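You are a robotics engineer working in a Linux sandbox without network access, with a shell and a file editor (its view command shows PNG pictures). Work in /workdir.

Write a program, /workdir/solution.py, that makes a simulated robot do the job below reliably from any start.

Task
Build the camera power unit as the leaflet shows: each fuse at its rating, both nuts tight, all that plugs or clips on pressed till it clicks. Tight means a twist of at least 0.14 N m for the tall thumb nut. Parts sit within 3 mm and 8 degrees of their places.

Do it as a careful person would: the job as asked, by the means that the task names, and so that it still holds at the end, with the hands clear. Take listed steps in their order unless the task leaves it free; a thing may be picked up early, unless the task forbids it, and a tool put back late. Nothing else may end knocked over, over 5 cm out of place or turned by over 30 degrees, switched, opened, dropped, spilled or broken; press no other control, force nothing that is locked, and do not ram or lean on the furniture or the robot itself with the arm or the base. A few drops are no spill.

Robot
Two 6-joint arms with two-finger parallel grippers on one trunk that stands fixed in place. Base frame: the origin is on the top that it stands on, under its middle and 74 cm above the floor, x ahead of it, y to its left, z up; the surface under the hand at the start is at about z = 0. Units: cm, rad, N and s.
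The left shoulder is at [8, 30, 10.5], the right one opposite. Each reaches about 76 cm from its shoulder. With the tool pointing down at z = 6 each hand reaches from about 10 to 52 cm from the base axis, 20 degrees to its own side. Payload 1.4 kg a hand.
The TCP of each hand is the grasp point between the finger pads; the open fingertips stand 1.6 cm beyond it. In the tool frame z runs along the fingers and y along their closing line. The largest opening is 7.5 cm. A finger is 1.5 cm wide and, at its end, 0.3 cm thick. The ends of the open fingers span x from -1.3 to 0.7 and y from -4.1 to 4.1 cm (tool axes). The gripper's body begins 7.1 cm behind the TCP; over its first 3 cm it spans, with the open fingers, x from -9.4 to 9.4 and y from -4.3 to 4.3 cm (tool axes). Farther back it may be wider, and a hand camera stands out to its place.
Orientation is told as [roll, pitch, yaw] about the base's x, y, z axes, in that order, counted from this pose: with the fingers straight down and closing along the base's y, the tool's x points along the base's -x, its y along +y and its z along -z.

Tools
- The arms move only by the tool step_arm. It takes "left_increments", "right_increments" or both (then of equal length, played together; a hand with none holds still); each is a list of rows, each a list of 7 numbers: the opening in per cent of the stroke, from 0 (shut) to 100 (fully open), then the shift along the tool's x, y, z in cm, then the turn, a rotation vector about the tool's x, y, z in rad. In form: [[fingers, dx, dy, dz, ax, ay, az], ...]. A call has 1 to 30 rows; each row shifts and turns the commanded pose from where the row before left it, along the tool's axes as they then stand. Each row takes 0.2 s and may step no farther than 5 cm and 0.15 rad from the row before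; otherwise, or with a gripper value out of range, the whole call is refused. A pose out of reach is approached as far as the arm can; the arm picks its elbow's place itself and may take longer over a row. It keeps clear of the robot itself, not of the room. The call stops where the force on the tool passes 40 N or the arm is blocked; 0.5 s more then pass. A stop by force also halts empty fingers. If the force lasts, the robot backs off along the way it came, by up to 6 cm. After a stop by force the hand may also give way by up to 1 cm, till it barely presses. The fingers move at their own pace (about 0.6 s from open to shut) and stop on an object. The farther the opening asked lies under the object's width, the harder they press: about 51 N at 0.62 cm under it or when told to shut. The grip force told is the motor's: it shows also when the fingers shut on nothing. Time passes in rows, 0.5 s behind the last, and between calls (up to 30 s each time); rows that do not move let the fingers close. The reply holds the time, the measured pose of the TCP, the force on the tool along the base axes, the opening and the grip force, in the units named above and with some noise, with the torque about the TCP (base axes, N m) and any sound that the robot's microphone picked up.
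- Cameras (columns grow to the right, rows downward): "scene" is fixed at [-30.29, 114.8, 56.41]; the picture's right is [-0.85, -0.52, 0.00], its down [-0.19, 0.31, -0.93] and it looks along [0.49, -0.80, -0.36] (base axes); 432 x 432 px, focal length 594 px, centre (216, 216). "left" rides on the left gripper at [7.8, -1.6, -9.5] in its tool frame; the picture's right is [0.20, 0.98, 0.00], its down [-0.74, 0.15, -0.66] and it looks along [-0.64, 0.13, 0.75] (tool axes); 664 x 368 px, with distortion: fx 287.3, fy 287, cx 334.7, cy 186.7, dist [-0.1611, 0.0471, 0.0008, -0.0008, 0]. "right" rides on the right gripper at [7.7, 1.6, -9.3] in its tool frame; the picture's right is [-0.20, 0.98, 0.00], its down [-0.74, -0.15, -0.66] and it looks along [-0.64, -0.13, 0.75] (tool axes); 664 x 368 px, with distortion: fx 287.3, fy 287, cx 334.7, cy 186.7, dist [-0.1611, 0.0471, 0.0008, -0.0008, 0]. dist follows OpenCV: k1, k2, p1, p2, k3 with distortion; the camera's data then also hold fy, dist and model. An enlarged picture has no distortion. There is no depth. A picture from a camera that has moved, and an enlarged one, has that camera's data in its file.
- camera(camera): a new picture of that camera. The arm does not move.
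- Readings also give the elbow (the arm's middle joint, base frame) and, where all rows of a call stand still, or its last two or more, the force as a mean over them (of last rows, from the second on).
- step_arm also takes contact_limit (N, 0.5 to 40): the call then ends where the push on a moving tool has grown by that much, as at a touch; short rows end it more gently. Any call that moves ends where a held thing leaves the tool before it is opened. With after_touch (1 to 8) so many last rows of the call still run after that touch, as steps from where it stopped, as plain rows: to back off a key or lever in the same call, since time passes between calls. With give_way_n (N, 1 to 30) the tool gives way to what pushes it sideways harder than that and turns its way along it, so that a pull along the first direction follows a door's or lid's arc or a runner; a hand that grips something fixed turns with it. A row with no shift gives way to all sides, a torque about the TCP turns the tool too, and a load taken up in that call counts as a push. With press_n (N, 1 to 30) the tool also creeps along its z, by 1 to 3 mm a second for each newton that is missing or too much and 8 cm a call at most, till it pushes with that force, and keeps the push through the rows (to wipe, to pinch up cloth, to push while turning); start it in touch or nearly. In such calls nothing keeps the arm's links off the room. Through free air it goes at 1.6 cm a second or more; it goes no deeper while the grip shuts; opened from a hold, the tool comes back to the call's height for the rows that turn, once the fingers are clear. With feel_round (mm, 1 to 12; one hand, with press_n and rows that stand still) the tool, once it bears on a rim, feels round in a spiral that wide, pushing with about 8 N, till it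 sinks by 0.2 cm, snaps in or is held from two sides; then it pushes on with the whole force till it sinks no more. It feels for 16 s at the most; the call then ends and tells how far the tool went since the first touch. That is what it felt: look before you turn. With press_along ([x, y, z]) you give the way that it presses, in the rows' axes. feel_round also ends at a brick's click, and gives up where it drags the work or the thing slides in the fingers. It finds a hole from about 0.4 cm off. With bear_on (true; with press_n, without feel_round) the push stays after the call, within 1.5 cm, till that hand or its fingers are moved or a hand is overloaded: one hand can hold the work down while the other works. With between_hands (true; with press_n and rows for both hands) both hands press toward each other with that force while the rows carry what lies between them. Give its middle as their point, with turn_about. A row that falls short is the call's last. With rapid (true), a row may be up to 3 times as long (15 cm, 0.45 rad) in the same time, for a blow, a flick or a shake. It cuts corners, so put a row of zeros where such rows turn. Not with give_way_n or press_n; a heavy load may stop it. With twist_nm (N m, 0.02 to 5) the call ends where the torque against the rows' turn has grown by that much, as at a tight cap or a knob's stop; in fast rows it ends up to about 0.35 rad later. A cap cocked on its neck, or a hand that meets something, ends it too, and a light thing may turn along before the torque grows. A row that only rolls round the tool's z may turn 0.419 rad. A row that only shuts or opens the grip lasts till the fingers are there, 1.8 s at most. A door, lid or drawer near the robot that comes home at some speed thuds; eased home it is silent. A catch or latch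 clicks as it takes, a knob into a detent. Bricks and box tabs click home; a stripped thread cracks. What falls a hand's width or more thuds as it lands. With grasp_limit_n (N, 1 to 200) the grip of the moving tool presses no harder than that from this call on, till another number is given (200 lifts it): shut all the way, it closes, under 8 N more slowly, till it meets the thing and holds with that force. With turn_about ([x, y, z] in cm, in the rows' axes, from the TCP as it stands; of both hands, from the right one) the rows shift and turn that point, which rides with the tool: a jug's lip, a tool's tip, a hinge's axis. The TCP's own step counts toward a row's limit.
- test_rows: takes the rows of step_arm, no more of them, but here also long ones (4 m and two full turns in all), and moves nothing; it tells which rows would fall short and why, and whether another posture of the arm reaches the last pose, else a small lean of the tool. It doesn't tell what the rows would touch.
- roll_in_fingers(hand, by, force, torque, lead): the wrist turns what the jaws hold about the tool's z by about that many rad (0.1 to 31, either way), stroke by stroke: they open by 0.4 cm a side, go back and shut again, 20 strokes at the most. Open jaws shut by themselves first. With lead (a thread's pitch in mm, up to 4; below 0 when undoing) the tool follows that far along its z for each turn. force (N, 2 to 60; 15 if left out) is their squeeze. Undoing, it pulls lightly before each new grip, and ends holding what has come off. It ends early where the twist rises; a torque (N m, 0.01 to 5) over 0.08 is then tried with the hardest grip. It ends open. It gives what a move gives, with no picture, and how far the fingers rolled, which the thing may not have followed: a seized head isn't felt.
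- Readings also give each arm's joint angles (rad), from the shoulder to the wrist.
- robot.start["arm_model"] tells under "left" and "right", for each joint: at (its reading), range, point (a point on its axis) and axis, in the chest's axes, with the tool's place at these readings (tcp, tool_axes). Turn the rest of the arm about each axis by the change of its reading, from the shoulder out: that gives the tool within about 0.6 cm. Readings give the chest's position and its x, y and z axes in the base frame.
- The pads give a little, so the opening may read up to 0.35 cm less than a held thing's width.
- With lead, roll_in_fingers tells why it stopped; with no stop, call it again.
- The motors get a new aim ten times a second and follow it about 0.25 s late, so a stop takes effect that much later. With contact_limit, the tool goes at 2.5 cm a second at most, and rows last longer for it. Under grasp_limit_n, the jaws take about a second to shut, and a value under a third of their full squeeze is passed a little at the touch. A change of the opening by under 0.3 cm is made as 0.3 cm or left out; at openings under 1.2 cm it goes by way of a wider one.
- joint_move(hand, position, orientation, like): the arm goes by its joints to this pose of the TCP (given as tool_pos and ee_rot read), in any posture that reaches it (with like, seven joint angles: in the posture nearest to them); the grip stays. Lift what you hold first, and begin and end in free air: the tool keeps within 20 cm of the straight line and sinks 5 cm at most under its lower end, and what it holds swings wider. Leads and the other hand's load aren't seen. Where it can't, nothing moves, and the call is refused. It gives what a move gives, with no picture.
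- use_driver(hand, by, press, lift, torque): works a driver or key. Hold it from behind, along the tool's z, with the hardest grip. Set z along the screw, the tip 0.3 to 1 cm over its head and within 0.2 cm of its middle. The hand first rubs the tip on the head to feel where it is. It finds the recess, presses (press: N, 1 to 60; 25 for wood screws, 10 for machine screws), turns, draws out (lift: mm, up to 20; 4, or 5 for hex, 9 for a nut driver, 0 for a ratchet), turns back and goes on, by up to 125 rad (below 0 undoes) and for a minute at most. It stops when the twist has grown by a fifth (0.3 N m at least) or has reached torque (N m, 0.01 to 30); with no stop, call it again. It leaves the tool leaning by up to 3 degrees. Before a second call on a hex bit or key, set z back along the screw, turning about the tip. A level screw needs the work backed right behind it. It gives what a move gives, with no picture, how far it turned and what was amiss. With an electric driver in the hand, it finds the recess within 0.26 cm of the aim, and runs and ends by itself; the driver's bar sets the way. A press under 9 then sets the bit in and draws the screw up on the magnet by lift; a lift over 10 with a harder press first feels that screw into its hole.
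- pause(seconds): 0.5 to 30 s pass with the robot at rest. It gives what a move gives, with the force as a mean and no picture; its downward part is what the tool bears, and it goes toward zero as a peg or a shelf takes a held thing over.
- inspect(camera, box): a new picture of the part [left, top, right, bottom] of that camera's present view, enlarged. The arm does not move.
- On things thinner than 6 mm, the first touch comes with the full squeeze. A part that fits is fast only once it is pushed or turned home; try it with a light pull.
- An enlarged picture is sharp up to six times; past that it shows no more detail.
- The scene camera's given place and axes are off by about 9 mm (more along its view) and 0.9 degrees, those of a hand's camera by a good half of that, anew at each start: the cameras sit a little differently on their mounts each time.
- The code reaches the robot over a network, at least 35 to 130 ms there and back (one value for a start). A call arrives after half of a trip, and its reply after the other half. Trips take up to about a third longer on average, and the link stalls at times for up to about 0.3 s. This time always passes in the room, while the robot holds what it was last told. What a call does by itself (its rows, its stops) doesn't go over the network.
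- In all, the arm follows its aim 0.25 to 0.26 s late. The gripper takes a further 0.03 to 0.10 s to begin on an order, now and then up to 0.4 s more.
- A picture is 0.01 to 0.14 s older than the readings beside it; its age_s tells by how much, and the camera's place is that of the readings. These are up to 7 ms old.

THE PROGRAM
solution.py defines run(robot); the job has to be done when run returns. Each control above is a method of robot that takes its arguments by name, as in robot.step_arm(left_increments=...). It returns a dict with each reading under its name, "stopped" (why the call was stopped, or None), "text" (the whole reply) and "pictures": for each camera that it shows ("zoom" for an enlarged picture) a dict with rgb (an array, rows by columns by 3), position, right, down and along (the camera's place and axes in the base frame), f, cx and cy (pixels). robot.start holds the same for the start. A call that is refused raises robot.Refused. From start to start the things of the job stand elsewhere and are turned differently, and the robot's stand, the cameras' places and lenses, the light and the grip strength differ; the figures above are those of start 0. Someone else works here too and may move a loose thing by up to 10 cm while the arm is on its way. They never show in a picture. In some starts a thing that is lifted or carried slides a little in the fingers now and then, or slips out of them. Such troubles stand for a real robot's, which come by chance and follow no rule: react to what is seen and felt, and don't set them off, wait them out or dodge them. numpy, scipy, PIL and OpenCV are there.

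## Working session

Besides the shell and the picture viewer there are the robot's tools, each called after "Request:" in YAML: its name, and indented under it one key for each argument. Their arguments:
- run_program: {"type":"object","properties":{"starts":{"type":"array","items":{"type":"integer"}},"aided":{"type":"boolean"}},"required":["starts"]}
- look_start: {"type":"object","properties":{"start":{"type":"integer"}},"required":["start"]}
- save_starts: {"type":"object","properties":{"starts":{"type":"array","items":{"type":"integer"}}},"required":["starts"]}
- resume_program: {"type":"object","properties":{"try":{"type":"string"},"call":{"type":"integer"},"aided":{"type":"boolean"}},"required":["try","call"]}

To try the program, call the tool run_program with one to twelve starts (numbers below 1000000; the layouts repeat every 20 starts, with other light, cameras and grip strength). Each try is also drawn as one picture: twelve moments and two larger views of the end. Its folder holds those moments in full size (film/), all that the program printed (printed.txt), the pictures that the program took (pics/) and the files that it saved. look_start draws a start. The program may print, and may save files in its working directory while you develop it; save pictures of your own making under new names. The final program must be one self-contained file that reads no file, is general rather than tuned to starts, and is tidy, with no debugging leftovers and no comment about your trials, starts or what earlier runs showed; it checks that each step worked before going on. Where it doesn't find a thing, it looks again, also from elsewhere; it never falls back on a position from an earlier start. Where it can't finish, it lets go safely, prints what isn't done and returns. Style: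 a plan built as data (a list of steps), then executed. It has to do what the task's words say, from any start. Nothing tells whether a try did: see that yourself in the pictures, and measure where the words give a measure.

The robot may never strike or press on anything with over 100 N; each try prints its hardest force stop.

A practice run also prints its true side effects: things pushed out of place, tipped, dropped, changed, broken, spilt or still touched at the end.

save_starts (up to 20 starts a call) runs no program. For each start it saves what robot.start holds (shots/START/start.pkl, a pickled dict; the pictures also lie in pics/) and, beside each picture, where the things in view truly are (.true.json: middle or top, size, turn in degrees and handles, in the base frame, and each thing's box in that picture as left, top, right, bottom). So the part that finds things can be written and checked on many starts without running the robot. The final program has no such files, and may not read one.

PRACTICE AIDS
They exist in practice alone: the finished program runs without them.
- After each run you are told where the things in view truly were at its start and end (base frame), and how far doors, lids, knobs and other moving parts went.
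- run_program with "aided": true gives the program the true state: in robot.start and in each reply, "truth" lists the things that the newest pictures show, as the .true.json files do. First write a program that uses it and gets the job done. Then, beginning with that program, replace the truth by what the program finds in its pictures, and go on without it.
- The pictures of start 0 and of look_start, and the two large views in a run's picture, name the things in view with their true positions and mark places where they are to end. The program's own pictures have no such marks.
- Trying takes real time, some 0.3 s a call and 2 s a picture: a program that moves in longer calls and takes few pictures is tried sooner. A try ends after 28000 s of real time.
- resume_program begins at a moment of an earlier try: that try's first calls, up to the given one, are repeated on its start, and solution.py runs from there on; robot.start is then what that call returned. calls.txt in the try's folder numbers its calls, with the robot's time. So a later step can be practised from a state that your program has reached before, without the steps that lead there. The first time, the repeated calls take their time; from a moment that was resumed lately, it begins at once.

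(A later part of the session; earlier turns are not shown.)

Request:
run_program:
  starts: [0,1,2,3,4,5,6,7]
  aided: true

```text
start 0: the program ran to its end; ended at 139 s after 78 calls; force stops 0; side effects: unit module is still touched; picture: runs/017_start0/film.png
truly, at the start (base frame, cm): supply module middle [46.3, 36.8, 2.3], turned 122.0 degrees; standby block battery middle [45.5, -12.0, 3.5], turned -90.0 degrees; purple blade fuse middle [36.0, 31.0, 1.9], turned -90.0 degrees; terminal block middle [20.1, 19.7, 0.6], turned -124.0 degrees; red blade fuse middle [32.3, 50.0, 0.3], turned -19.0 degrees; terminal block middle [24.3, 16.5, 1.2], turned -94.0 degrees; grey blade fuse middle [34.1, 24.6, 1.2], turned -95.0 degrees; terminal block middle [20.6, 32.9, 0.6], turned -81.0 degrees; orange blade fuse middle [33.4, 38.0, 1.2], turned 143.0 degrees; terminal block middle [30.0, 26.5, 2.2], turned -90.0 degrees; fuse guard middle [31.0, -14.4, 1.6], turned -90.0 degrees; plug-in relay middle [49.5, 3.3, 2.0], turned -52.0 degrees; round buzzer middle [42.8, -22.7, 1.9], turned 136.0 degrees; tamper contact middle [28.6, -27.0, 1.5], turned 114.0 degrees; tall thumb nut middle [48.8, 21.6, 1.8], turned -82.0 degrees; tall thumb nut middle [43.0, 25.0, 2.9], turned -90.0 degrees
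truly, at the end (base frame, cm): supply module middle [41.0, 13.6, 3.0], turned -90.0 degrees; standby block battery middle [45.5, -12.0, 3.5], turned -90.0 degrees; purple blade fuse middle [36.0, 31.0, 1.9], turned -90.0 degrees; terminal block middle [20.1, 19.7, 0.6], turned -124.0 degrees; red blade fuse middle [32.3, 50.0, 0.3], turned -19.0 degrees; terminal block middle [24.3, 16.5, 1.2], turned -94.0 degrees; grey blade fuse middle [34.1, 24.6, 1.2], turned -95.0 degrees; terminal block middle [20.6, 32.9, 0.6], turned -81.0 degrees; orange blade fuse middle [33.4, 38.0, 1.2], turned 143.0 degrees; terminal block middle [30.0, 26.5, 2.2], turned -90.0 degrees; tamper contact middle [28.6, -27.0, 1.5], turned 114.0 degrees; tall thumb nut middle [48.3, 21.5, 1.8], turned -150.0 degrees; tall thumb nut middle [43.0, 25.0, 2.9], turned -90.0 degrees; battery clip middle [53.2, -21.6, 2.0], turned 110.0 degrees; blue job board middle [39.0, 8.0, 1.1], turned -90.0 degrees; power unit chassis middle [36.5, 8.0, 2.1], turned -90.0 degrees
38 [ -7.879 -34.996   1.512]
[  100   143] stock buzzer 1.42 [  6.303 -30.692   1.893]
[  100   145] stock 3 A fuse 0.97 [-0.489 22.907  1.958]
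[  100   147] stock 10 A fuse 0.75 [-4.189 42.071  0.195]
[  100   149] stock 5 A fuse 1.76 [-3.109 30.022  1.16 ]
[  100   149] stock battery clip 0 None
[  100   150] stock 2 A fuse 1.27 [-2.391 16.56   1.172]
[  100   150] layout 0
[  100   150] ===== supply module call 56
[  118   165] anchor left 0.49 797 [-0.019  0.043  0.131  0.    -0.004  0.001]
[  118   167] examine supply module [np.float64(1.54), np.float64(1.06), np.float64(1.0)] [np.float64(1.56), np.float64(1.16), np.float64(0.98)]
[  118   169] plan supply module (np.float64(2.08), ['left'])
[  123   173] anchor left 0.51 771 [-0.041  0.007  0.124 -0.002 -0.004 -0.   ]
[  123   174] sight supply module 0.52 523 [-0.469 -0.142  0.451] [0.035 0.047 0.043]
[  126   177] at part [ 0.069  0.026 -0.044 -0.003  0.    -0.001] [-1.0, 0.4, 0.6]
[  127   179] gripped 5.07 5.09 45.5
[  128   182] in hand supply module 0.45 697 [ 0.1    0.017 -0.364] [-0.    -0.007 -0.   ] gap 5.07
[  134   192] anchor left 0.39 514 [-0.049  0.031  0.101 -0.003  0.001 -0.001]
[  134   194] in hand supply module 0.5 683 [ 0.007 -0.011 -0.028] [-0.    -0.     0.001] gap 5.07
[  134   194] line up 0.4 395 [-0.011 -0.03  -0.012] miss [-0.114  0.165  1.807] [0.006 0.008 0.002]
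[  136   198] in hand supply module 0.5 679 [ 0.006 -0.002  0.007] [0.001 0.003 0.002] gap 5.07
[  136   198] line up 0.41 388 [ 0.02   0.021 -0.009] miss [-0.091  0.015  1.382] [-0.002  0.002 -0.001]
[  138   200]   bear 0.8 (0,) 0.0 -> [-0.032 -0.041  0.709 -0.004 -0.005  0.001] [0.2, -0.3, -0.4]
[  139   202]   bear 0.8 (0,) 0.0 -> [ 0.014 -0.008  0.099 -0.004 -0.006 -0.   ] [-0.9, 0.2, -2.0]
Traceback (most recent call last):
  File "solution.py", line 2107, in run
    try: w.bring(part,shift(seat));note('DONE',name)
         ~~~~~~~^^^^^^^^^^^^^^^^^^
  File "solution.py", line 1765, in bring
    self.put(holds[0], len(holds) == 1)
    ~~~~~~~~^^^^^^^^^^^^^^^^^^^^^^^^^^^
  File "solution.py", line 1907, in put
    self.insert(arm, for_good and kind.fastening == "click")
    ~~~~~~~~~~~^^^^^^^^^^^^^^^^^^^^^^^^^^^^^^^^^^^^^^^^^^^^^
  File "solution.py", line 1984, in insert
    for force in PUSHES if till_click else PUSHES[:height > 0.2]:
                                           ~~~~~~^^^^^^^^^^^^^^^
TypeError: slice indices must be integers or None or have an __index__ method

start 1: the program ran to its end; ended at 299 s after 173 calls; force stops 0; side effects: unit tamper is still touched; picture: runs/017_start1/film.png
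truly, at the start (base frame, cm): supply module middle [46.9, 26.9, 2.3], turned 28.0 degrees; standby block battery middle [45.5, -22.0, 3.5], turned -90.0 degrees; purple blade fuse middle [26.7, 18.2, 1.2], turned 138.0 degrees; terminal block middle [31.9, 39.8, 0.6], turned -141.0 degrees; red blade fuse middle [38.2, 26.1, 1.2], turned 51.0 degrees; grey blade fuse middle [39.4, 15.0, 1.2], turned -23.0 degrees; orange blade fuse middle [26.1, 23.7, 1.2], turned -118.0 degrees; terminal block middle [32.4, 14.5, 1.5], turned 60.0 degrees; fuse guard middle [42.4, -36.1, 1.6], turned 107.0 degrees; plug-in relay middle [35.0, -24.1, 2.0], turned 177.0 degrees; round buzzer middle [29.4, -25.7, 1.9], turned -75.0 degrees; tamper contact middle [31.6, -41.5, 0.6], turned 26.0 degrees; tall thumb nut middle [47.4, 11.9, 1.8], turned 109.0 degrees; tall thumb nut middle [43.0, 15.0, 2.9], turned -90.0 degrees; battery clip middle [52.3, -38.2, 1.8], turned 142.0 degrees; orange t-shirt middle [46.1, 46.9, 4.6], its own corners (two of the hem, then the upper outer ends) [[50.5, 56.8, 0.2], [48.5, 53.5, 0.1], [42.1, 56.5, 3.0], [43.6, 56.6, 0.4]], the middle of its top edge [43.9, 41.0, 7.8], 12% lying open
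truly, at the end (base frame, cm): supply module middle [46.9, 26.9, 2.3], turned 28.0 degrees; standby block battery middle [45.5, -22.0, 3.5], turned -90.0 degrees; purple blade fuse middle [26.7, 18.2, 1.2], turned 138.0 degrees; terminal block middle [31.9, 39.8, 0.6], turned -141.0 degrees; red blade fuse middle [38.2, 26.1, 1.2], turned 51.0 degrees; grey blade fuse middle [39.4, 15.0, 1.2], turned -23.0 degrees; terminal block middle [20.4, 3.7, 0.6], turned 69.0 degrees; orange blade fuse middle [26.1, 23.7, 1.2], turned -118.0 degrees; terminal block middle [32.4, 14.5, 1.5], turned 60.0 degrees; fuse guard middle [42.4, -36.1, 1.6], turned 107.0 degrees; plug-in relay middle [31.0, -5.8, 4.3], turned -90.0 degrees; round buzzer middle [35.1, -5.8, 3.2], turned -75.0 degrees; tamper contact middle [35.5, -33.4, 2.2], turned 90.0 degrees; tall thumb nut middle [47.9, 12.1, 1.8], turned 40.0 degrees; tall thumb nut middle [43.0, 15.0, 2.9], turned -90.0 degrees; battery clip middle [52.4, -38.1, 1.8], turned 140.0 degrees
2  0.001] [1.5, 1.0, 1.1]
[  266   517]     said right heard: snap
[  266   517]   bear 0.15 (27, 27, 27, 0) 0.0 -> [ 0.008  0.1   -0.085  0.007 -0.005  0.004] [5.5, 3.8, 1.4]
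[  268   523] sight buzzer 0.62 278 [ 0.037  0.038 -0.025] [ 0.008 -0.009 -0.019]
[  268   523] left at [ 0.023  0.155 -0.139  0.015 -0.    -0.016] seated True
[  268   523] DONE buzzer
[  268   523] ===== tamper contact call 151
[  272   527] anchor right 0.58 612 [ 0.152 -0.001  0.093 -0.006  0.003 -0.   ]
[  272   528] examine tamper contact [np.float64(1.91), np.float64(1.66), np.float64(1.45)] [np.float64(1.79), np.float64(1.53), np.float64(1.19)]
[  272   533] plan tamper contact (np.float64(7.38), ['right', 'right'])
[  282   542] anchor right 0.45 627 [ 0.059 -0.04   0.139  0.     0.003 -0.003]
[  282   542] sight tamper contact 0.5 563 [-0.018  0.012 -0.161] [-0.034 -0.005  0.004]
[  285   545] at part [-0.041  0.04   0.026  0.002  0.001 -0.001] [0.3, 0.3, 0.7]
[  287   547] gripped 2.7 2.8 32.1
[  288   549] in hand tamper contact 0.51 426 [-0.037 -0.005 -0.119] [-0.01  -0.009  0.004] gap 2.7
[  293   555] anchor right 0.5 627 [-0.045 -0.013  0.025 -0.004 -0.004  0.001]
[  294   558] in hand tamper contact 0.36 421 [-0.042 -0.013  0.064] [-0.006 -0.008 -0.002] gap 2.7
[  294   558] line up 0.32 427 [-0.018 -0.076 -0.001] miss [0.069 0.04  1.556] [ 0.002 -0.009  0.002]
[  296   562] in hand tamper contact 0.24 523 [-0.01  -0.006  0.007] [ 0.005 -0.019  0.005] gap 2.7
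[  296   562] line up 0.34 375 [0.01  0.056 0.015] miss [0.042 0.044 1.138] [ 0.002 -0.016 -0.004]
[  298   564]   bear 0.8 (0,) 0.0 -> [-0.108  0.024  0.505  0.001  0.01   0.001] [-0.6, -1.1, 1.2]
[  299   567]   bear 0.8 (0,) 0.0 -> [-0.205  0.029 -0.044  0.003  0.012  0.001] [-0.4, -1.2, 2.4]
Traceback (most recent call last):
  File "solution.py", line 2107, in run
    try: w.bring(part,shift(seat));note('DONE',name)
         ~~~~~~~^^^^^^^^^^^^^^^^^^
  File "solution.py", line 1765, in bring
    self.put(holds[0], len(holds) == 1)
    ~~~~~~~~^^^^^^^^^^^^^^^^^^^^^^^^^^^
  File "solution.py", line 1907, in put
    self.insert(arm, for_good and kind.fastening == "click")
    ~~~~~~~~~~~^^^^^^^^^^^^^^^^^^^^^^^^^^^^^^^^^^^^^^^^^^^^^
  File "solution.py", line 1984, in insert
    for force in PUSHES if till_click else PUSHES[:height > 0.2]:
                                           ~~~~~~^^^^^^^^^^^^^^^
TypeError: slice indices must be integers or None or have an __index__ method

start 2: the program ran to its end; ended at 133 s after 78 calls; force stops 0; side effects: unit battery is still touched; picture: runs/017_start2/film.png
truly, at the start (base frame, cm): supply module middle [38.6, 27.8, 2.3], turned 178.0 degrees; standby block battery middle [40.5, -17.0, 3.5], turned -90.0 degrees; purple blade fuse middle [27.3, 25.9, 1.2], turned 18.0 degrees; terminal block middle [14.6, 16.7, 0.6], turned 132.0 degrees; red blade fuse middle [31.0, 35.0, 1.9], turned -90.0 degrees; terminal block middle [19.6, 13.1, 1.1], turned -130.0 degrees; terminal block middle [17.2, 8.6, 0.6], turned -158.0 degrees; orange blade fuse middle [31.0, 30.5, 1.9], turned -90.0 degrees; terminal block middle [43.8, -0.8, 1.5], turned -123.0 degrees; fuse guard middle [24.7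, -27.2, 1.6], turned -80.0 degrees; plug-in relay middle [30.5, -15.5, 3.0], turned -90.0 degrees; round buzzer middle [33.7, -27.4, 1.9], turned 34.0 degrees; tamper contact middle [37.9, -21.7, 1.5], turned 0.0 degrees; tall thumb nut middle [43.8, 9.5, 1.8], turned -62.0 degrees; tall thumb nut middle [38.0, 20.0, 2.9], turned -90.0 degrees; battery clip middle [45.8, -28.7, 2.1], turned 26.0 degrees
truly, at the end (base frame, cm): supply module middle [38.6, 27.8, 2.3], turned 178.0 degrees; standby block battery middle [31.5, -6.4, 4.3], turned -90.0 degrees; purple blade fuse middle [27.3, 25.9, 1.2], turned 18.0 degrees; terminal block middle [14.6, 16.7, 0.6], turned 132.0 degrees; red blade fuse middle [31.0, 35.0, 1.9], turned -90.0 degrees; terminal block middle [19.6, 13.1, 1.1], turned -130.0 degrees; grey blade fuse middle [31.8, 19.1, 1.2], turned 39.0 degrees; terminal block middle [17.2, 8.6, 0.6], turned -158.0 degrees; orange blade fuse middle [31.0, 30.5, 1.9], turned -90.0 degrees; fuse guard middle [24.7, -27.2, 1.6], turned -80.0 degrees; plug-in relay middle [30.5, -15.5, 3.0], turned -89.0 degrees; round buzzer middle [33.7, -27.4, 1.9], turned 34.0 degrees; tamper contact middle [37.9, -21.7, 1.5], turned 0.0 degrees; tall thumb nut middle [43.6, 9.4, 1.8], turned -108.0 degrees; tall thumb nut middle [38.0, 20.0, 2.9], turned -90.0 degrees; battery clip middle [45.8, -28.7, 2.1], turned 26.0 degrees
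.14 [ 14.334 -31.695   2.075]
[   92   132] stock 2 A fuse 1.32 [ 0.313 16.129  1.142]
[   92   132] layout 2
[   92   132] ===== battery call 53
[  112   148] anchor right 0.51 671 [-0.08   0.03  -0.044  0.001 -0.     0.002]
[  112   151] examine battery [np.float64(1.54), np.float64(1.44), np.float64(1.4)] [np.float64(1.73), np.float64(1.59), np.float64(1.32)]
[  112   155] plan battery (np.float64(1.55), ['right'])
[  117   160] anchor right 0.51 1117 [-0.035  0.039 -0.057 -0.     0.001  0.002]
[  117   161] sight battery 0.52 301 [ 0.046  0.017 -0.037] [ 0.002 -0.004  0.002]
[  120   163] at part [-0.02   0.007 -0.075 -0.001  0.001 -0.002] [0.3, 0.8, 1.6]
[  121   166] gripped 4.28 4.265 52.1
[  122   170] in hand battery 0.41 242 [ 0.018  0.003 -0.041] [-0.005 -0.007  0.   ] gap 4.28
[  125   176] anchor right 0.42 744 [-0.02  -0.034  0.024  0.    -0.001 -0.001]
[  126   178] in hand battery 0.38 241 [-0.024 -0.007  0.004] [ 0.004 -0.003 -0.001] gap 4.28
[  126   178] line up 0.44 383 [ 0.047 -0.059  0.006] miss [-0.314 -0.129  1.334] [-0.015  0.017  0.001]
[  128   183] in hand battery 0.36 240 [ 0.005 -0.002 -0.004] [0.002 0.001 0.   ] gap 4.28
[  128   183] line up 0.43 391 [ 0.046 -0.022  0.011] miss [-0.211 -0.05   1.133] [-0.009  0.009  0.001]
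[  130   185] in hand battery 0.36 241 [ 0.012  0.002 -0.01 ] [-0.     0.001  0.001] gap 4.28
[  130   185] line up 0.43 395 [ 0.022 -0.038 -0.01 ] miss [-0.051  0.05   1.323] [-0.001  0.002  0.001]
[  131   188]   bear 0.8 (0,) 0.0 -> [ 0.06   0.023  0.822  0.003 -0.003 -0.   ] [1.0, 1.5, -3.7]
[  132   189]   bear 0.8 (0,) 0.0 -> [ 0.069  0.014  0.385  0.005 -0.005  0.   ] [-0.1, -0.1, -4.9]
[  133   191]   bear 0.8 (0,) 0.0 -> [ 0.02   0.017  0.159  0.007 -0.008  0.001] [0.9, 0.0, -6.3]
Traceback (most recent call last):
  File "solution.py", line 2107, in run
    try: w.bring(part,shift(seat));note('DONE',name)
         ~~~~~~~^^^^^^^^^^^^^^^^^^
  File "solution.py", line 1765, in bring
    self.put(holds[0], len(holds) == 1)
    ~~~~~~~~^^^^^^^^^^^^^^^^^^^^^^^^^^^
  File "solution.py", line 1907, in put
    self.insert(arm, for_good and kind.fastening == "click")
    ~~~~~~~~~~~^^^^^^^^^^^^^^^^^^^^^^^^^^^^^^^^^^^^^^^^^^^^^
  File "solution.py", line 1984, in insert
    for force in PUSHES if till_click else PUSHES[:height > 0.2]:
                                           ~~~~~~^^^^^^^^^^^^^^^
TypeError: slice indices must be integers or None or have an __index__ method

start 3: the program ran to its end; ended at 417 s after 235 calls; force stops 0; side effects: none; picture: runs/017_start3/film.png
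truly, at the start (base frame, cm): supply module middle [53.4, 26.7, 2.2], turned -172.0 degrees; standby block battery middle [45.5, -22.0, 3.5], turned -90.0 degrees; purple blade fuse middle [26.3, 19.0, 1.2], turned -45.0 degrees; terminal block middle [13.3, 13.9, 0.6], turned 120.0 degrees; red blade fuse middle [37.4, 36.8, 0.3], turned -177.0 degrees; terminal block middle [18.5, 12.8, 0.6], turned 155.0 degrees; grey blade fuse middle [36.0, 16.5, 1.9], turned -90.0 degrees; terminal block middle [38.4, 22.0, 1.5], turned 101.0 degrees; orange blade fuse middle [27.7, 25.0, 1.2], turned -24.0 degrees; terminal block middle [48.5, 3.9, 1.5], turned 154.0 degrees; fuse guard middle [42.4, -37.8, 1.6], turned -161.0 degrees; plug-in relay middle [35.5, -20.5, 3.0], turned -90.0 degrees; round buzzer middle [42.2, -32.0, 1.9], turned -112.0 degrees; tamper contact middle [29.7, -44.0, 0.6], turned -25.0 degrees; tall thumb nut middle [49.0, 15.0, 2.9], turned -90.0 degrees; tall thumb nut middle [41.6, 15.9, 1.8], turned 28.0 degrees
truly, at the end (base frame, cm): supply module middle [53.5, 26.8, 2.2], turned -172.0 degrees; standby block battery middle [45.5, -21.9, 3.5], turned -90.0 degrees; terminal block middle [13.3, 13.9, 0.6], turned 120.0 degrees; terminal block middle [18.5, 12.8, 0.6], turned 155.0 degrees; terminal block middle [38.3, 22.0, 1.5], turned 101.0 degrees; terminal block middle [48.5, 3.9, 1.5], turned 154.0 degrees; fuse guard middle [34.5, 3.2, 3.7], turned 90.0 degrees; plug-in relay middle [35.5, -20.4, 3.0], turned -90.0 degrees; round buzzer middle [42.2, -31.9, 1.9], turned -112.0 degrees; tall thumb nut middle [49.0, 15.1, 2.9], turned -90.0 degrees; tall thumb nut middle [41.8, 15.5, 1.8], turned -40.0 degrees; battery clip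 middle [48.9, -29.5, 2.1], turned 104.0 degrees; power unit chassis middle [36.5, -1.9, 2.1], turned -90.0 degrees; blue job board middle [39.0, -1.9, 1.1], turned -90.0 degrees; power unit leaflet middle [63.3, -2.0, 13.3], turned -90.0 degrees
o far: 2
[  380   731]     said left stops so far: 2
[  380   732] anchor left 0.45 537 [ 0.09  -0.03   0.019 -0.     0.002 -0.004]
[  381   733]     said left stops so far: 2
[  381   734] in hand fuse guard 0.48 197 [-0.009 -0.01  -0.034] [-0.002  0.006  0.   ] gap 1.4
[  381   734] line up 0.46 316 [ 0.044 -0.015  0.056] miss [-0.126 -0.022  2.867] [ 0.015  0.008 -0.009]
[  382   735]     said left stops so far: 2
[  383   736]     said left stops so far: 2
[  383   737] in hand fuse guard 0.5 196 [-0.003 -0.002 -0.012] [0.001 0.001 0.   ] gap 1.4
[  383   737] line up 0.47 327 [ 0.076 -0.015  0.044] miss [-0.069 -0.046  2.625] [ 0.01   0.003 -0.006]
[  384   740]     said left stops so far: 2
[  384   740]   bear 0.8 (0,) 0.0 -> [ 0.129  0.052  2.047 -0.01  -0.007  0.001] [1.5, -3.1, 0.2]
[  385   743]     said left stops so far: 2
[  385   743]   bear 0.8 (0,) 0.0 -> [ 0.091  0.087  1.517 -0.008 -0.007  0.003] [0.9, -1.3, -0.2]
[  386   746]     said left stops so far: 2
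[  386   746]   bear 0.8 (0,) 0.0 -> [ 0.124  0.083  0.929 -0.012 -0.009  0.003] [0.1, -2.2, 0.6]
[  387   749]     said left stops so far: 2
[  387   749]   bear 0.8 (0,) 0.0 -> [ 0.116  0.063  0.849 -0.014 -0.01   0.003] [1.1, -3.2, 4.1]
[  391   763]     said left stops so far: 2
[  391   763]   bear 0.45 (0,) 0.3 -> [ 0.087  0.065  0.873 -0.018 -0.007  0.003] [2.9, -5.8, 1.7]
[  397   782]     said left stops so far: 2
[  397   782]   bear 0.45 (0,) 0.55 -> [-0.043 -0.043  0.748 -0.023 -0.011  0.004] [-2.7, 2.3, -0.9]
[  400   790]     said left stops so far: 2
[  400   790]   bear 0.15 (12, 12, 12, 0) 0.0 -> [-0.014 -0.1    0.035 -0.012  0.004  0.003] [-0.3, -1.4, 0.1]
[  404   803]     said left stops so far: 2
[  404   803]   bear 0.15 (20, 20, 20, 0) 0.0 -> [-0.011 -0.177 -0.033 -0.019 -0.     0.003] [6.9, -9.3, 1.2]
[  409   819]     said left stops so far: 2
[  409   819]   bear 0.15 (27, 27, 27, 0) 0.0 -> [-0.081 -0.143 -0.024 -0.019 -0.003  0.002] [-1.0, 2.4, 0.3]
[  414   835]     said left stops so far: 2
[  414   835]   bear 0.15 (33, 33, 33, 0) 0.0 -> [-0.06  -0.178  0.246 -0.019 -0.004  0.005] [-3.8, 5.3, -0.2]
[  415   837]     said left stops so far: 2
[  416   838]     said left stops so far: 2
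[  417   839]     said left stops so far: 2
[  417   839] sight fuse guard 0.48 232 [ 0.063  0.088 -0.366] [0.012 0.014 0.002]
[  417   839] left at [-0.001 -0.019  0.032 -0.001  0.014  0.006] seated False
[  417   839] FAILED fuse guard limit

start 4: the program ran to its end; ended at 159 s after 99 calls; force stops 0; side effects: unit module is still touched; picture: runs/017_start4/film.png
truly, at the start (base frame, cm): supply module middle [48.1, 23.0, 2.3], turned -178.0 degrees; standby block battery middle [45.5, -22.0, 3.5], turned -90.0 degrees; purple blade fuse middle [36.0, 21.0, 1.9], turned -90.0 degrees; terminal block middle [20.0, 6.3, 0.6], turned -133.0 degrees; red blade fuse middle [36.9, 32.4, 1.2], turned -82.0 degrees; terminal block middle [18.5, 10.9, 0.6], turned -7.0 degrees; grey blade fuse middle [32.5, 13.3, 1.2], turned 158.0 degrees; terminal block middle [24.4, 23.8, 0.9], turned 81.0 degrees; orange blade fuse middle [36.0, 25.5, 1.9], turned -90.0 degrees; terminal block middle [46.1, 16.0, 1.5], turned -27.0 degrees; fuse guard middle [29.0, -27.5, 2.4], turned -90.0 degrees; plug-in relay middle [31.2, -18.3, 2.0], turned -85.0 degrees; round buzzer middle [41.6, -30.3, 1.9], turned 35.0 degrees; tamper contact middle [41.7, -43.8, 0.6], turned -93.0 degrees; tall thumb nut middle [49.8, 6.4, 1.8], turned 13.0 degrees; tall thumb nut middle [39.4, 17.7, 1.8], turned -87.0 degrees
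truly, at the end (base frame, cm): supply module middle [41.1, 3.8, 3.0], turned -90.0 degrees; standby block battery middle [45.5, -22.0, 3.5], turned -90.0 degrees; terminal block middle [20.0, 6.3, 0.6], turned -133.0 degrees; red blade fuse middle [36.9, 32.4, 1.2], turned -82.0 degrees; terminal block middle [18.5, 10.9, 0.6], turned -7.0 degrees; orange blade fuse middle [36.0, 25.5, 1.9], turned -90.0 degrees; terminal block middle [46.1, 16.0, 1.5], turned -26.0 degrees; fuse guard middle [29.0, -27.5, 2.4], turned -90.0 degrees; plug-in relay middle [31.2, -18.3, 2.0], turned -85.0 degrees; round buzzer middle [41.6, -30.3, 1.9], turned 35.0 degrees; tamper contact middle [41.7, -43.8, 0.6], turned -93.0 degrees; tall thumb nut middle [50.0, 5.9, 1.8], turned -55.0 degrees; battery clip middle [51.3, -32.8, 2.1], turned 146.0 degrees; blue job board middle [39.0, -2.0, 1.1], turned -90.0 degrees; power unit chassis middle [36.5, -2.0, 2.1], turned -90.0 degrees; power unit leaflet middle [63.3, -2.0, 13.3], turned -90.0 degrees
182] anchor left 0.52 825 [-0.032 -0.009 -0.033  0.002 -0.002 -0.003]
[  124   183] in hand supply module 0.44 869 [ 0.013 -0.014 -0.018] [-0.002 -0.004 -0.003] gap 5.08
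[  128   190] sight supply module 0.55 753 [-0.089  0.043 -0.036] [-0.004  0.003  0.001]
[  128   190] left at [ 0.027  0.1   -0.033  0.005 -0.    -0.002] seated False
[  128   190] plan supply module (np.float64(2.24), ['left'])
[  140   200] anchor left 0.5 391 [ 0.003  0.011  0.074 -0.001  0.002 -0.002]
[  140   201] sight supply module 0.51 590 [ 0.171  0.067 -0.133] [-0.004 -0.001  0.001]
[  144   205] at part [ 0.01   0.093  0.212 -0.006 -0.001 -0.001] [-0.8, 1.9, 0.2]
[  145   206] gripped 5.08 5.09 43.9
[  146   209] in hand supply module 0.37 712 [ 0.021 -0.008 -0.089] [-0.001 -0.005 -0.001] gap 5.08
[  151   218] anchor left 0.35 604 [-0.04   0.049  0.129 -0.    -0.002  0.002]
[  152   220] in hand supply module 0.36 704 [-0.005 -0.005  0.008] [-0.002  0.003  0.001] gap 5.08
[  152   220] line up 0.38 394 [ 0.018 -0.021  0.015] miss [-0.131 -0.048  1.781] [ 0.008  0.007 -0.001]
[  154   224] in hand supply module 0.35 695 [-0.001  0.001 -0.001] [-0.001 -0.     0.   ] gap 5.08
[  154   224] line up 0.38 386 [0.007 0.    0.017] miss [-0.089  0.103  1.275] [ 0.003  0.004 -0.002]
[  156   227] in hand supply module 0.34 694 [-0.002  0.001  0.002] [-0.001  0.    -0.001] gap 5.08
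[  156   227] line up 0.36 385 [-0.012 -0.022  0.007] miss [0.006 0.081 1.378] [-0.002 -0.001 -0.   ]
[  157   229]   bear 0.8 (0,) 0.0 -> [ 0.071 -0.013  0.914 -0.005 -0.002  0.   ] [3.2, -2.5, -1.8]
[  158   231]   bear 0.8 (0,) 0.0 -> [ 0.145 -0.006  0.437 -0.007 -0.004  0.001] [2.1, -1.7, 0.5]
[  159   233]   bear 0.8 (0,) 0.0 -> [ 0.105  0.037  0.055 -0.005 -0.003  0.001] [2.3, -2.5, 1.5]
Traceback (most recent call last):
  File "solution.py", line 2107, in run
    try: w.bring(part,shift(seat));note('DONE',name)
         ~~~~~~~^^^^^^^^^^^^^^^^^^
  File "solution.py", line 1765, in bring
    self.put(holds[0], len(holds) == 1)
    ~~~~~~~~^^^^^^^^^^^^^^^^^^^^^^^^^^^
  File "solution.py", line 1907, in put
    self.insert(arm, for_good and kind.fastening == "click")
    ~~~~~~~~~~~^^^^^^^^^^^^^^^^^^^^^^^^^^^^^^^^^^^^^^^^^^^^^
  File "solution.py", line 1984, in insert
    for force in PUSHES if till_click else PUSHES[:height > 0.2]:
                                           ~~~~~~^^^^^^^^^^^^^^^
TypeError: slice indices must be integers or None or have an __index__ method

start 5: the program ran to its end; ended at 308 s after 161 calls; force stops 0; side effects: unit tamper is still touched; picture: runs/017_start5/film.png
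truly, at the start (base frame, cm): supply module middle [44.5, 28.6, 2.3], turned -176.0 degrees; standby block battery middle [40.5, -22.0, 3.5], turned -90.0 degrees; red blade fuse middle [28.1, 29.0, 1.2], turned 179.0 degrees; grey blade fuse middle [34.5, 17.1, 1.2], turned -41.0 degrees; terminal block middle [12.9, 11.9, 0.6], turned 69.0 degrees; orange blade fuse middle [29.3, 25.9, 1.2], turned 93.0 degrees; terminal block middle [42.4, -1.5, 1.5], turned 159.0 degrees; fuse guard middle [22.2, -32.7, 1.6], turned -115.0 degrees; plug-in relay middle [44.9, -10.3, 2.0], turned -174.0 degrees; round buzzer middle [30.2, -23.8, 1.9], turned 173.0 degrees; tamper contact middle [38.3, -37.5, 1.5], turned -84.0 degrees; tall thumb nut middle [42.8, 8.3, 1.8], turned -150.0 degrees; tall thumb nut middle [40.0, 17.6, 1.8], turned 140.0 degrees; battery clip middle [47.8, -36.9, 1.7], turned 60.0 degrees; orange t-shirt middle [41.1, 46.9, 4.6], its own corners (two of the hem, then the upper outer ends) [[45.5, 56.8, 0.2], [43.5, 53.5, 0.1], [37.1, 56.5, 3.0], [38.6, 56.6, 0.4]], the middle of its top edge [38.9, 41.0, 7.8], 12% lying open; blue job board middle [34.0, -2.0, 1.1], turned -90.0 degrees
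truly, at the end (base frame, cm): supply module middle [44.5, 28.6, 2.3], turned -176.0 degrees; standby block battery middle [40.5, -22.0, 3.5], turned -90.0 degrees; purple blade fuse middle [28.5, 20.1, 1.2], turned -109.0 degrees; red blade fuse middle [28.1, 28.9, 1.2], turned 179.0 degrees; terminal block middle [22.5, 21.7, 1.5], turned -120.0 degrees; grey blade fuse middle [34.5, 17.1, 1.2], turned -41.0 degrees; terminal block middle [12.9, 11.9, 0.6], turned 69.0 degrees; orange blade fuse middle [29.3, 25.8, 1.2], turned 93.0 degrees; fuse guard middle [22.2, -32.7, 1.6], turned -115.0 degrees; plug-in relay middle [26.0, -6.2, 4.5], turned -90.0 degrees; round buzzer middle [30.2, -23.8, 1.9], turned 173.0 degrees; tamper contact middle [30.6, -33.6, 2.2], turned 91.0 degrees; tall thumb nut middle [42.8, 8.3, 1.8], turned -150.0 degrees; tall thumb nut middle [40.0, 17.6, 1.8], turned 140.0 degrees; battery clip middle [47.9, -37.0, 1.7], turned 60.0 degrees; orange t-shirt middle [41.1, 46.9, 4.6], its own corners (two of the hem, then the upper outer ends) [[45.5, 56.8, 0.2], [43.5, 53.5, 0.1], [37.1, 56.5, 3.0], [38.6, 56.6, 0.4]], the middle of its top edge [38.9, 41.0, 7.8], 12% lying open
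ct 0.44 671 [ 0.023 -0.029 -0.049] [-0.017 -0.002  0.001]
[  265   508] at part [-0.037  0.025  0.015  0.001 -0.001 -0.002] [0.5, -0.3, 1.4]
[  266   511] gripped 2.72 2.8 35.6
[  267   513] in hand tamper contact 0.39 557 [-0.067 -0.003 -0.037] [ 0.005 -0.017 -0.007] gap 2.72
[  271   519] anchor right 0.55 473 [ 0.087  0.012  0.025 -0.    -0.004 -0.   ]
[  271   520] in hand tamper contact 0.36 567 [ 0.001 -0.004 -0.001] [0.001 0.002 0.003] gap 2.72
[  277   526] sight tamper contact 0.47 713 [-0.029 -0.033  0.04 ] [-0.022 -0.012 -0.012]
[  277   526] left at [-0.028 -0.123  0.079 -0.012  0.003  0.029] seated False
[  277   528] plan tamper contact (np.float64(6.44), ['right', 'right'])
[  288   538] anchor right 0.61 952 [ 0.009  0.002  0.041 -0.001 -0.003  0.002]
[  288   539] sight tamper contact 0.42 484 [-0.036  0.066 -0.136] [0.004 0.008 0.02 ]
[  292   541] at part [-0.09   0.024  0.016 -0.003 -0.003 -0.007] [4.0, -3.1, -1.7]
[  293   543] gripped 2.72 2.8 34.4
[  294   545] in hand tamper contact 0.61 356 [-0.197 -0.005 -0.008] [ 0.009 -0.008  0.003] gap 2.72
[  302   556] anchor right 0.55 748 [-0.026 -0.05   0.037 -0.003  0.001 -0.002]
[  303   558] in hand tamper contact 0.29 359 [-0.019 -0.005  0.024] [ 0.004 -0.012  0.004] gap 2.72
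[  303   558] line up 0.54 702 [ 0.002 -0.037 -0.005] miss [ 0.151 -0.     1.454] [-0.001 -0.009 -0.006]
[  305   561] in hand tamper contact 0.28 354 [-0.004 -0.002  0.003] [ 0.005 -0.004  0.004] gap 2.72
[  305   562] line up 0.49 638 [0.007 0.045 0.035] miss [0.062 0.01  1.01 ] [ 0.005 -0.004 -0.004]
[  307   564]   bear 0.8 (0,) 0.0 -> [-0.089 -0.001  0.406  0.001  0.003 -0.001] [-1.8, -0.7, 3.1]
[  308   565]   bear 0.8 (0,) 0.0 -> [-0.085  0.003 -0.037  0.003  0.004 -0.003] [-3.9, -0.4, 3.9]
Traceback (most recent call last):
  File "solution.py", line 2107, in run
    try: w.bring(part,shift(seat));note('DONE',name)
         ~~~~~~~^^^^^^^^^^^^^^^^^^
  File "solution.py", line 1765, in bring
    self.put(holds[0], len(holds) == 1)
    ~~~~~~~~^^^^^^^^^^^^^^^^^^^^^^^^^^^
  File "solution.py", line 1907, in put
    self.insert(arm, for_good and kind.fastening == "click")
    ~~~~~~~~~~~^^^^^^^^^^^^^^^^^^^^^^^^^^^^^^^^^^^^^^^^^^^^^
  File "solution.py", line 1984, in insert
    for force in PUSHES if till_click else PUSHES[:height > 0.2]:
                                           ~~~~~~^^^^^^^^^^^^^^^
TypeError: slice indices must be integers or None or have an __index__ method

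start 6: the program ran to its end; ended at 142 s after 80 calls; force stops 0; side effects: unit battery is still touched; picture: runs/017_start6/film.png
truly, at the start (base frame, cm): supply module middle [53.6, 28.2, 2.1], turned 92.0 degrees; standby block battery middle [45.5, -22.0, 3.5], turned -90.0 degrees; purple blade fuse middle [27.6, 22.9, 1.2], turned -68.0 degrees; terminal block middle [31.0, 34.0, 1.5], turned -29.0 degrees; red blade fuse middle [35.4, 33.7, 1.2], turned -15.0 degrees; grey blade fuse middle [40.5, 18.6, 1.2], turned -45.0 degrees; terminal block middle [18.8, 6.9, 0.6], turned -60.0 degrees; orange blade fuse middle [37.2, 27.6, 1.2], turned -167.0 degrees; fuse guard middle [29.4, -41.2, 1.3], turned -58.0 degrees; plug-in relay middle [49.0, -17.0, 2.0], turned 164.0 degrees; round buzzer middle [33.3, -30.1, 1.9], turned 149.0 degrees; tamper contact middle [39.2, -35.0, 1.5], turned 54.0 degrees; tall thumb nut middle [50.3, 14.3, 1.8], turned 3.0 degrees; tall thumb nut middle [45.1, 15.9, 1.8], turned 7.0 degrees; battery clip middle [47.5, -29.8, 2.1], turned -95.0 degrees; orange t-shirt middle [46.1, 46.9, 4.6], its own corners (two of the hem, then the upper outer ends) [[50.5, 56.8, 0.2], [48.5, 53.5, 0.1], [42.1, 56.5, 3.0], [43.6, 56.6, 0.4]], the middle of its top edge [43.9, 41.0, 7.8], 12% lying open
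truly, at the end (base frame, cm): supply module middle [53.6, 28.2, 2.1], turned 92.0 degrees; standby block battery middle [36.4, -11.4, 4.2], turned -90.0 degrees; purple blade fuse middle [27.6, 22.9, 1.2], turned -68.0 degrees; terminal block middle [31.0, 34.0, 1.5], turned -29.0 degrees; red blade fuse middle [35.4, 33.7, 1.2], turned -15.0 degrees; terminal block middle [23.3, 18.0, 0.8], turned 124.0 degrees; grey blade fuse middle [40.5, 18.6, 1.2], turned -45.0 degrees; terminal block middle [18.8, 6.9, 0.6], turned -60.0 degrees; orange blade fuse middle [37.2, 27.6, 1.2], turned -167.0 degrees; terminal block middle [30.0, 16.5, 2.2], turned -90.0 degrees; fuse guard middle [29.4, -41.2, 1.3], turned -58.0 degrees; plug-in relay middle [48.9, -16.4, 2.0], turned 150.0 degrees; round buzzer middle [33.3, -30.1, 1.9], turned 149.0 degrees; tamper contact middle [39.2, -35.0, 1.5], turned 54.0 degrees; tall thumb nut middle [50.3, 14.3, 1.8], turned 3.0 degrees; tall thumb nut middle [45.1, 15.9, 1.8], turned 7.0 degrees
 158] anchor right 0.5 592 [-0.072  0.109 -0.022 -0.    -0.     0.002]
[  113   160] examine battery [np.float64(1.6), np.float64(1.5), np.float64(1.48)] [np.float64(1.55), np.float64(1.48), np.float64(1.38), np.float64(1.29)]
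[  118   166] anchor right 0.49 786 [-0.038 -0.087  0.071 -0.     0.002 -0.002]
[  118   168] examine battery [np.float64(1.52), np.float64(1.39), np.float64(1.38)] [np.float64(1.63), np.float64(1.42), np.float64(1.41), np.float64(1.38)]
[  118   169] plan battery (np.float64(1.54), ['right'])
[  127   177] anchor right 0.48 1298 [-0.041  0.066 -0.033  0.002 -0.     0.003]
[  127   179] sight battery 0.54 295 [ 0.104 -0.022 -0.066] [ 0.001 -0.005  0.002]
[  130   180] at part [ 0.003  0.05   0.013 -0.005 -0.003  0.002] [2.6, 0.1, 2.1]
[  131   183] gripped 4.28 4.265 53.3
[  132   186] in hand battery 0.38 237 [-0.096  0.008 -0.173] [-0.006 -0.016  0.002] gap 4.28
[  135   191] anchor right 0.47 817 [-0.021 -0.044  0.034  0.002 -0.001 -0.001]
[  136   194] in hand battery 0.36 234 [-0.027  0.     0.   ] [-0.003 -0.006 -0.001] gap 4.28
[  136   194] line up 0.48 439 [ 0.057 -0.034  0.005] miss [-0.491 -0.343  1.145] [-0.01   0.023 -0.002]
[  138   198] in hand battery 0.38 235 [ 0.027 -0.005 -0.018] [0.006 0.002 0.002] gap 4.28
[  138   198] line up 0.47 430 [-0.042  0.032  0.022] miss [-0.148 -0.107  1.288] [-0.007  0.007 -0.004]
[  139   200] in hand battery 0.39 235 [ 0.005 -0.007 -0.004] [ 0.004  0.001 -0.001] gap 4.28
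[  139   200] line up 0.45 426 [-0.002 -0.026 -0.019] miss [-0.032 -0.005  1.278] [-0.008  0.003 -0.   ]
[  140   202]   bear 0.8 (0,) 0.0 -> [ 0.076  0.012  0.751 -0.005 -0.004 -0.004] [2.3, 1.4, -5.3]
[  142   204]   bear 0.8 (0,) 0.0 -> [ 0.045 -0.03   0.074 -0.001 -0.008 -0.   ] [2.1, 2.0, -3.9]
Traceback (most recent call last):
  File "solution.py", line 2107, in run
    try: w.bring(part,shift(seat));note('DONE',name)
         ~~~~~~~^^^^^^^^^^^^^^^^^^
  File "solution.py", line 1765, in bring
    self.put(holds[0], len(holds) == 1)
    ~~~~~~~~^^^^^^^^^^^^^^^^^^^^^^^^^^^
  File "solution.py", line 1907, in put
    self.insert(arm, for_good and kind.fastening == "click")
    ~~~~~~~~~~~^^^^^^^^^^^^^^^^^^^^^^^^^^^^^^^^^^^^^^^^^^^^^
  File "solution.py", line 1984, in insert
    for force in PUSHES if till_click else PUSHES[:height > 0.2]:
                                           ~~~~~~^^^^^^^^^^^^^^^
TypeError: slice indices must be integers or None or have an __index__ method

start 7: the program ran to its end; ended at 375 s after 217 calls; force stops 0; side effects: none; picture: runs/017_start7/film.png
truly, at the start (base frame, cm): supply module middle [50.1, 31.2, 2.3], turned 12.0 degrees; standby block battery middle [48.0, -18.8, 3.5], turned -17.0 degrees; purple blade fuse middle [33.1, 25.2, 1.2], turned 120.0 degrees; terminal block middle [32.9, 32.8, 1.5], turned 163.0 degrees; red blade fuse middle [38.3, 35.8, 1.2], turned -58.0 degrees; terminal block middle [20.4, 14.9, 0.6], turned 160.0 degrees; grey blade fuse middle [33.0, 21.6, 1.2], turned 22.0 degrees; terminal block middle [16.2, 27.2, 0.6], turned -49.0 degrees; orange blade fuse middle [36.0, 30.5, 1.9], turned -90.0 degrees; terminal block middle [50.1, 15.0, 1.5], turned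 41.0 degrees; fuse guard middle [27.7, -32.4, 1.6], turned 86.0 degrees; plug-in relay middle [31.6, -16.2, 2.0], turned 102.0 degrees; round buzzer middle [32.2, -35.4, 1.0], turned -4.0 degrees; tamper contact middle [42.8, -29.9, 1.5], turned 9.0 degrees; tall thumb nut middle [49.0, 20.0, 2.9], turned -90.0 degrees; tall thumb nut middle [41.5, 22.4, 1.8], turned 57.0 degrees
truly, at the end (base frame, cm): supply module middle [50.1, 31.2, 2.3], turned 12.0 degrees; standby block battery middle [48.0, -18.8, 3.5], turned -17.0 degrees; purple blade fuse middle [33.1, 25.2, 1.2], turned 119.0 degrees; terminal block middle [33.0, 32.8, 1.5], turned 163.0 degrees; red blade fuse middle [38.3, 35.8, 1.2], turned -58.0 degrees; terminal block middle [20.4, 14.9, 0.6], turned 160.0 degrees; grey blade fuse middle [33.0, 21.6, 1.2], turned 22.0 degrees; orange blade fuse middle [34.5, 6.4, 3.6], turned -93.0 degrees; terminal block middle [50.1, 15.0, 1.5], turned 41.0 degrees; fuse guard middle [17.3, 4.0, 1.5], turned -70.0 degrees; plug-in relay middle [31.6, -16.2, 2.0], turned 102.0 degrees; round buzzer middle [32.2, -35.4, 1.0], turned -4.0 degrees; tamper contact middle [42.8, -29.9, 1.5], turned 9.0 degrees; tall thumb nut middle [49.0, 20.0, 2.9], turned -90.0 degrees; tall thumb nut middle [42.0, 22.1, 1.8], turned -12.0 degrees; battery clip middle [49.3, -33.2, 2.1], turned -142.0 degrees
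 330   597] in hand fuse guard 0.37 269 [ 0.001 -0.    -0.   ] [-0.001 -0.001 -0.   ] gap 1.4
[  330   597] line up 0.47 344 [-0.101 -0.155 -0.002] miss [0.022 0.33  3.338] [0.001 0.003 0.004]
[  332   600] in hand fuse guard 0.37 269 [-0.     0.001 -0.001] [ 0.  0. -0.] gap 1.4
[  332   600] line up 0.47 344 [-0.02  -0.016  0.021] miss [0.018 0.034 2.959] [-0.004 -0.001  0.003]
[  333   602]   bear 0.8 (0,) 0.0 -> [-0.042 -0.019  2.476  0.     0.     0.003] [3.6, -1.9, 3.6]
[  334   605]   bear 0.8 (0,) 0.0 -> [-0.037 -0.019  2.436  0.    -0.002  0.003] [3.9, -3.7, 7.8]
[  338   614]   bear 0.45 (0,) 0.3 -> [ 0.016  0.063  2.433 -0.004 -0.008  0.002] [-5.9, 5.6, 0.3]
[  344   630]   bear 0.45 (0,) 0.55 -> [ 0.055 -0.073  2.461 -0.01  -0.017 -0.001] [-1.1, 1.8, 1.0]
[  347   636]   bear 0.15 (12, 12, 12, 0) 0.0 -> [-0.182  0.011  2.505  0.001 -0.001 -0.001] [-2.1, 1.8, 0.5]
[  348   639] in hand fuse guard 0.38 270 [ 0.002 -0.    -0.003] [-0.002 -0.    -0.   ] gap 1.4
[  348   639] line up 0.48 350 [ 0.126  0.147 -0.049] miss [-0.483 -0.111  3.145] [ 0.006  0.004 -0.002]
[  349   642] in hand fuse guard 0.4 269 [-0.001  0.001 -0.001] [-0. -0. -0.] gap 1.4
[  349   642] line up 0.48 331 [-0.01  -0.038  0.02 ] miss [0.002 0.101 2.889] [-0.002 -0.     0.001]
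[  351   645] in hand fuse guard 0.38 270 [ 0.    -0.001 -0.001] [0. 0. 0.] gap 1.4
[  351   645] line up 0.47 329 [-0.038 -0.027  0.016] miss [-0.077  0.166  2.673] [-0.     0.003  0.001]
[  353   648] in hand fuse guard 0.38 269 [-0.     0.    -0.001] [ 0. -0. -0.] gap 1.4
[  353   648] line up 0.49 334 [ 0.003 -0.003 -0.001] miss [-0.079  0.169  2.674] [-0.     0.002  0.001]
[  354   650]   bear 0.8 (0,) 0.0 -> [ 0.255 -0.004  2.483 -0.004 -0.005  0.001] [2.9, -1.4, 4.5]
[  358   659]   bear 0.45 (0,) 0.3 -> [ 0.137 -0.13   2.481 -0.01  -0.015  0.003] [-2.1, 1.3, 0.6]
[  364   675]   bear 0.45 (0,) 0.55 -> [-0.032 -0.117  2.47  -0.013 -0.011  0.002] [-2.3, 1.7, 0.7]
[  367   681]   bear 0.15 (12, 12, 12, 0) 0.0 -> [-0.03  -0.207  2.512 -0.009 -0.003  0.004] [2.0, -1.0, 1.2]
fuse guard: it does not go in
[  370   687] anchor left 0.46 641 [ 0.033 -0.077  0.038  0.001  0.003  0.002]
[  370   688] in hand fuse guard 0.25 269 [-0.009  0.008  0.056] [ 0.     0.004 -0.   ] gap 1.4
[  375   694] sight fuse guard 0.42 379 [-0.12   0.056 -0.011] [0.01  0.002 0.002]
[  375   694] left at [-0.128  0.184 -0.017  0.009 -0.001 -0.   ] seated False
[  375   694] FAILED fuse guard limit
```

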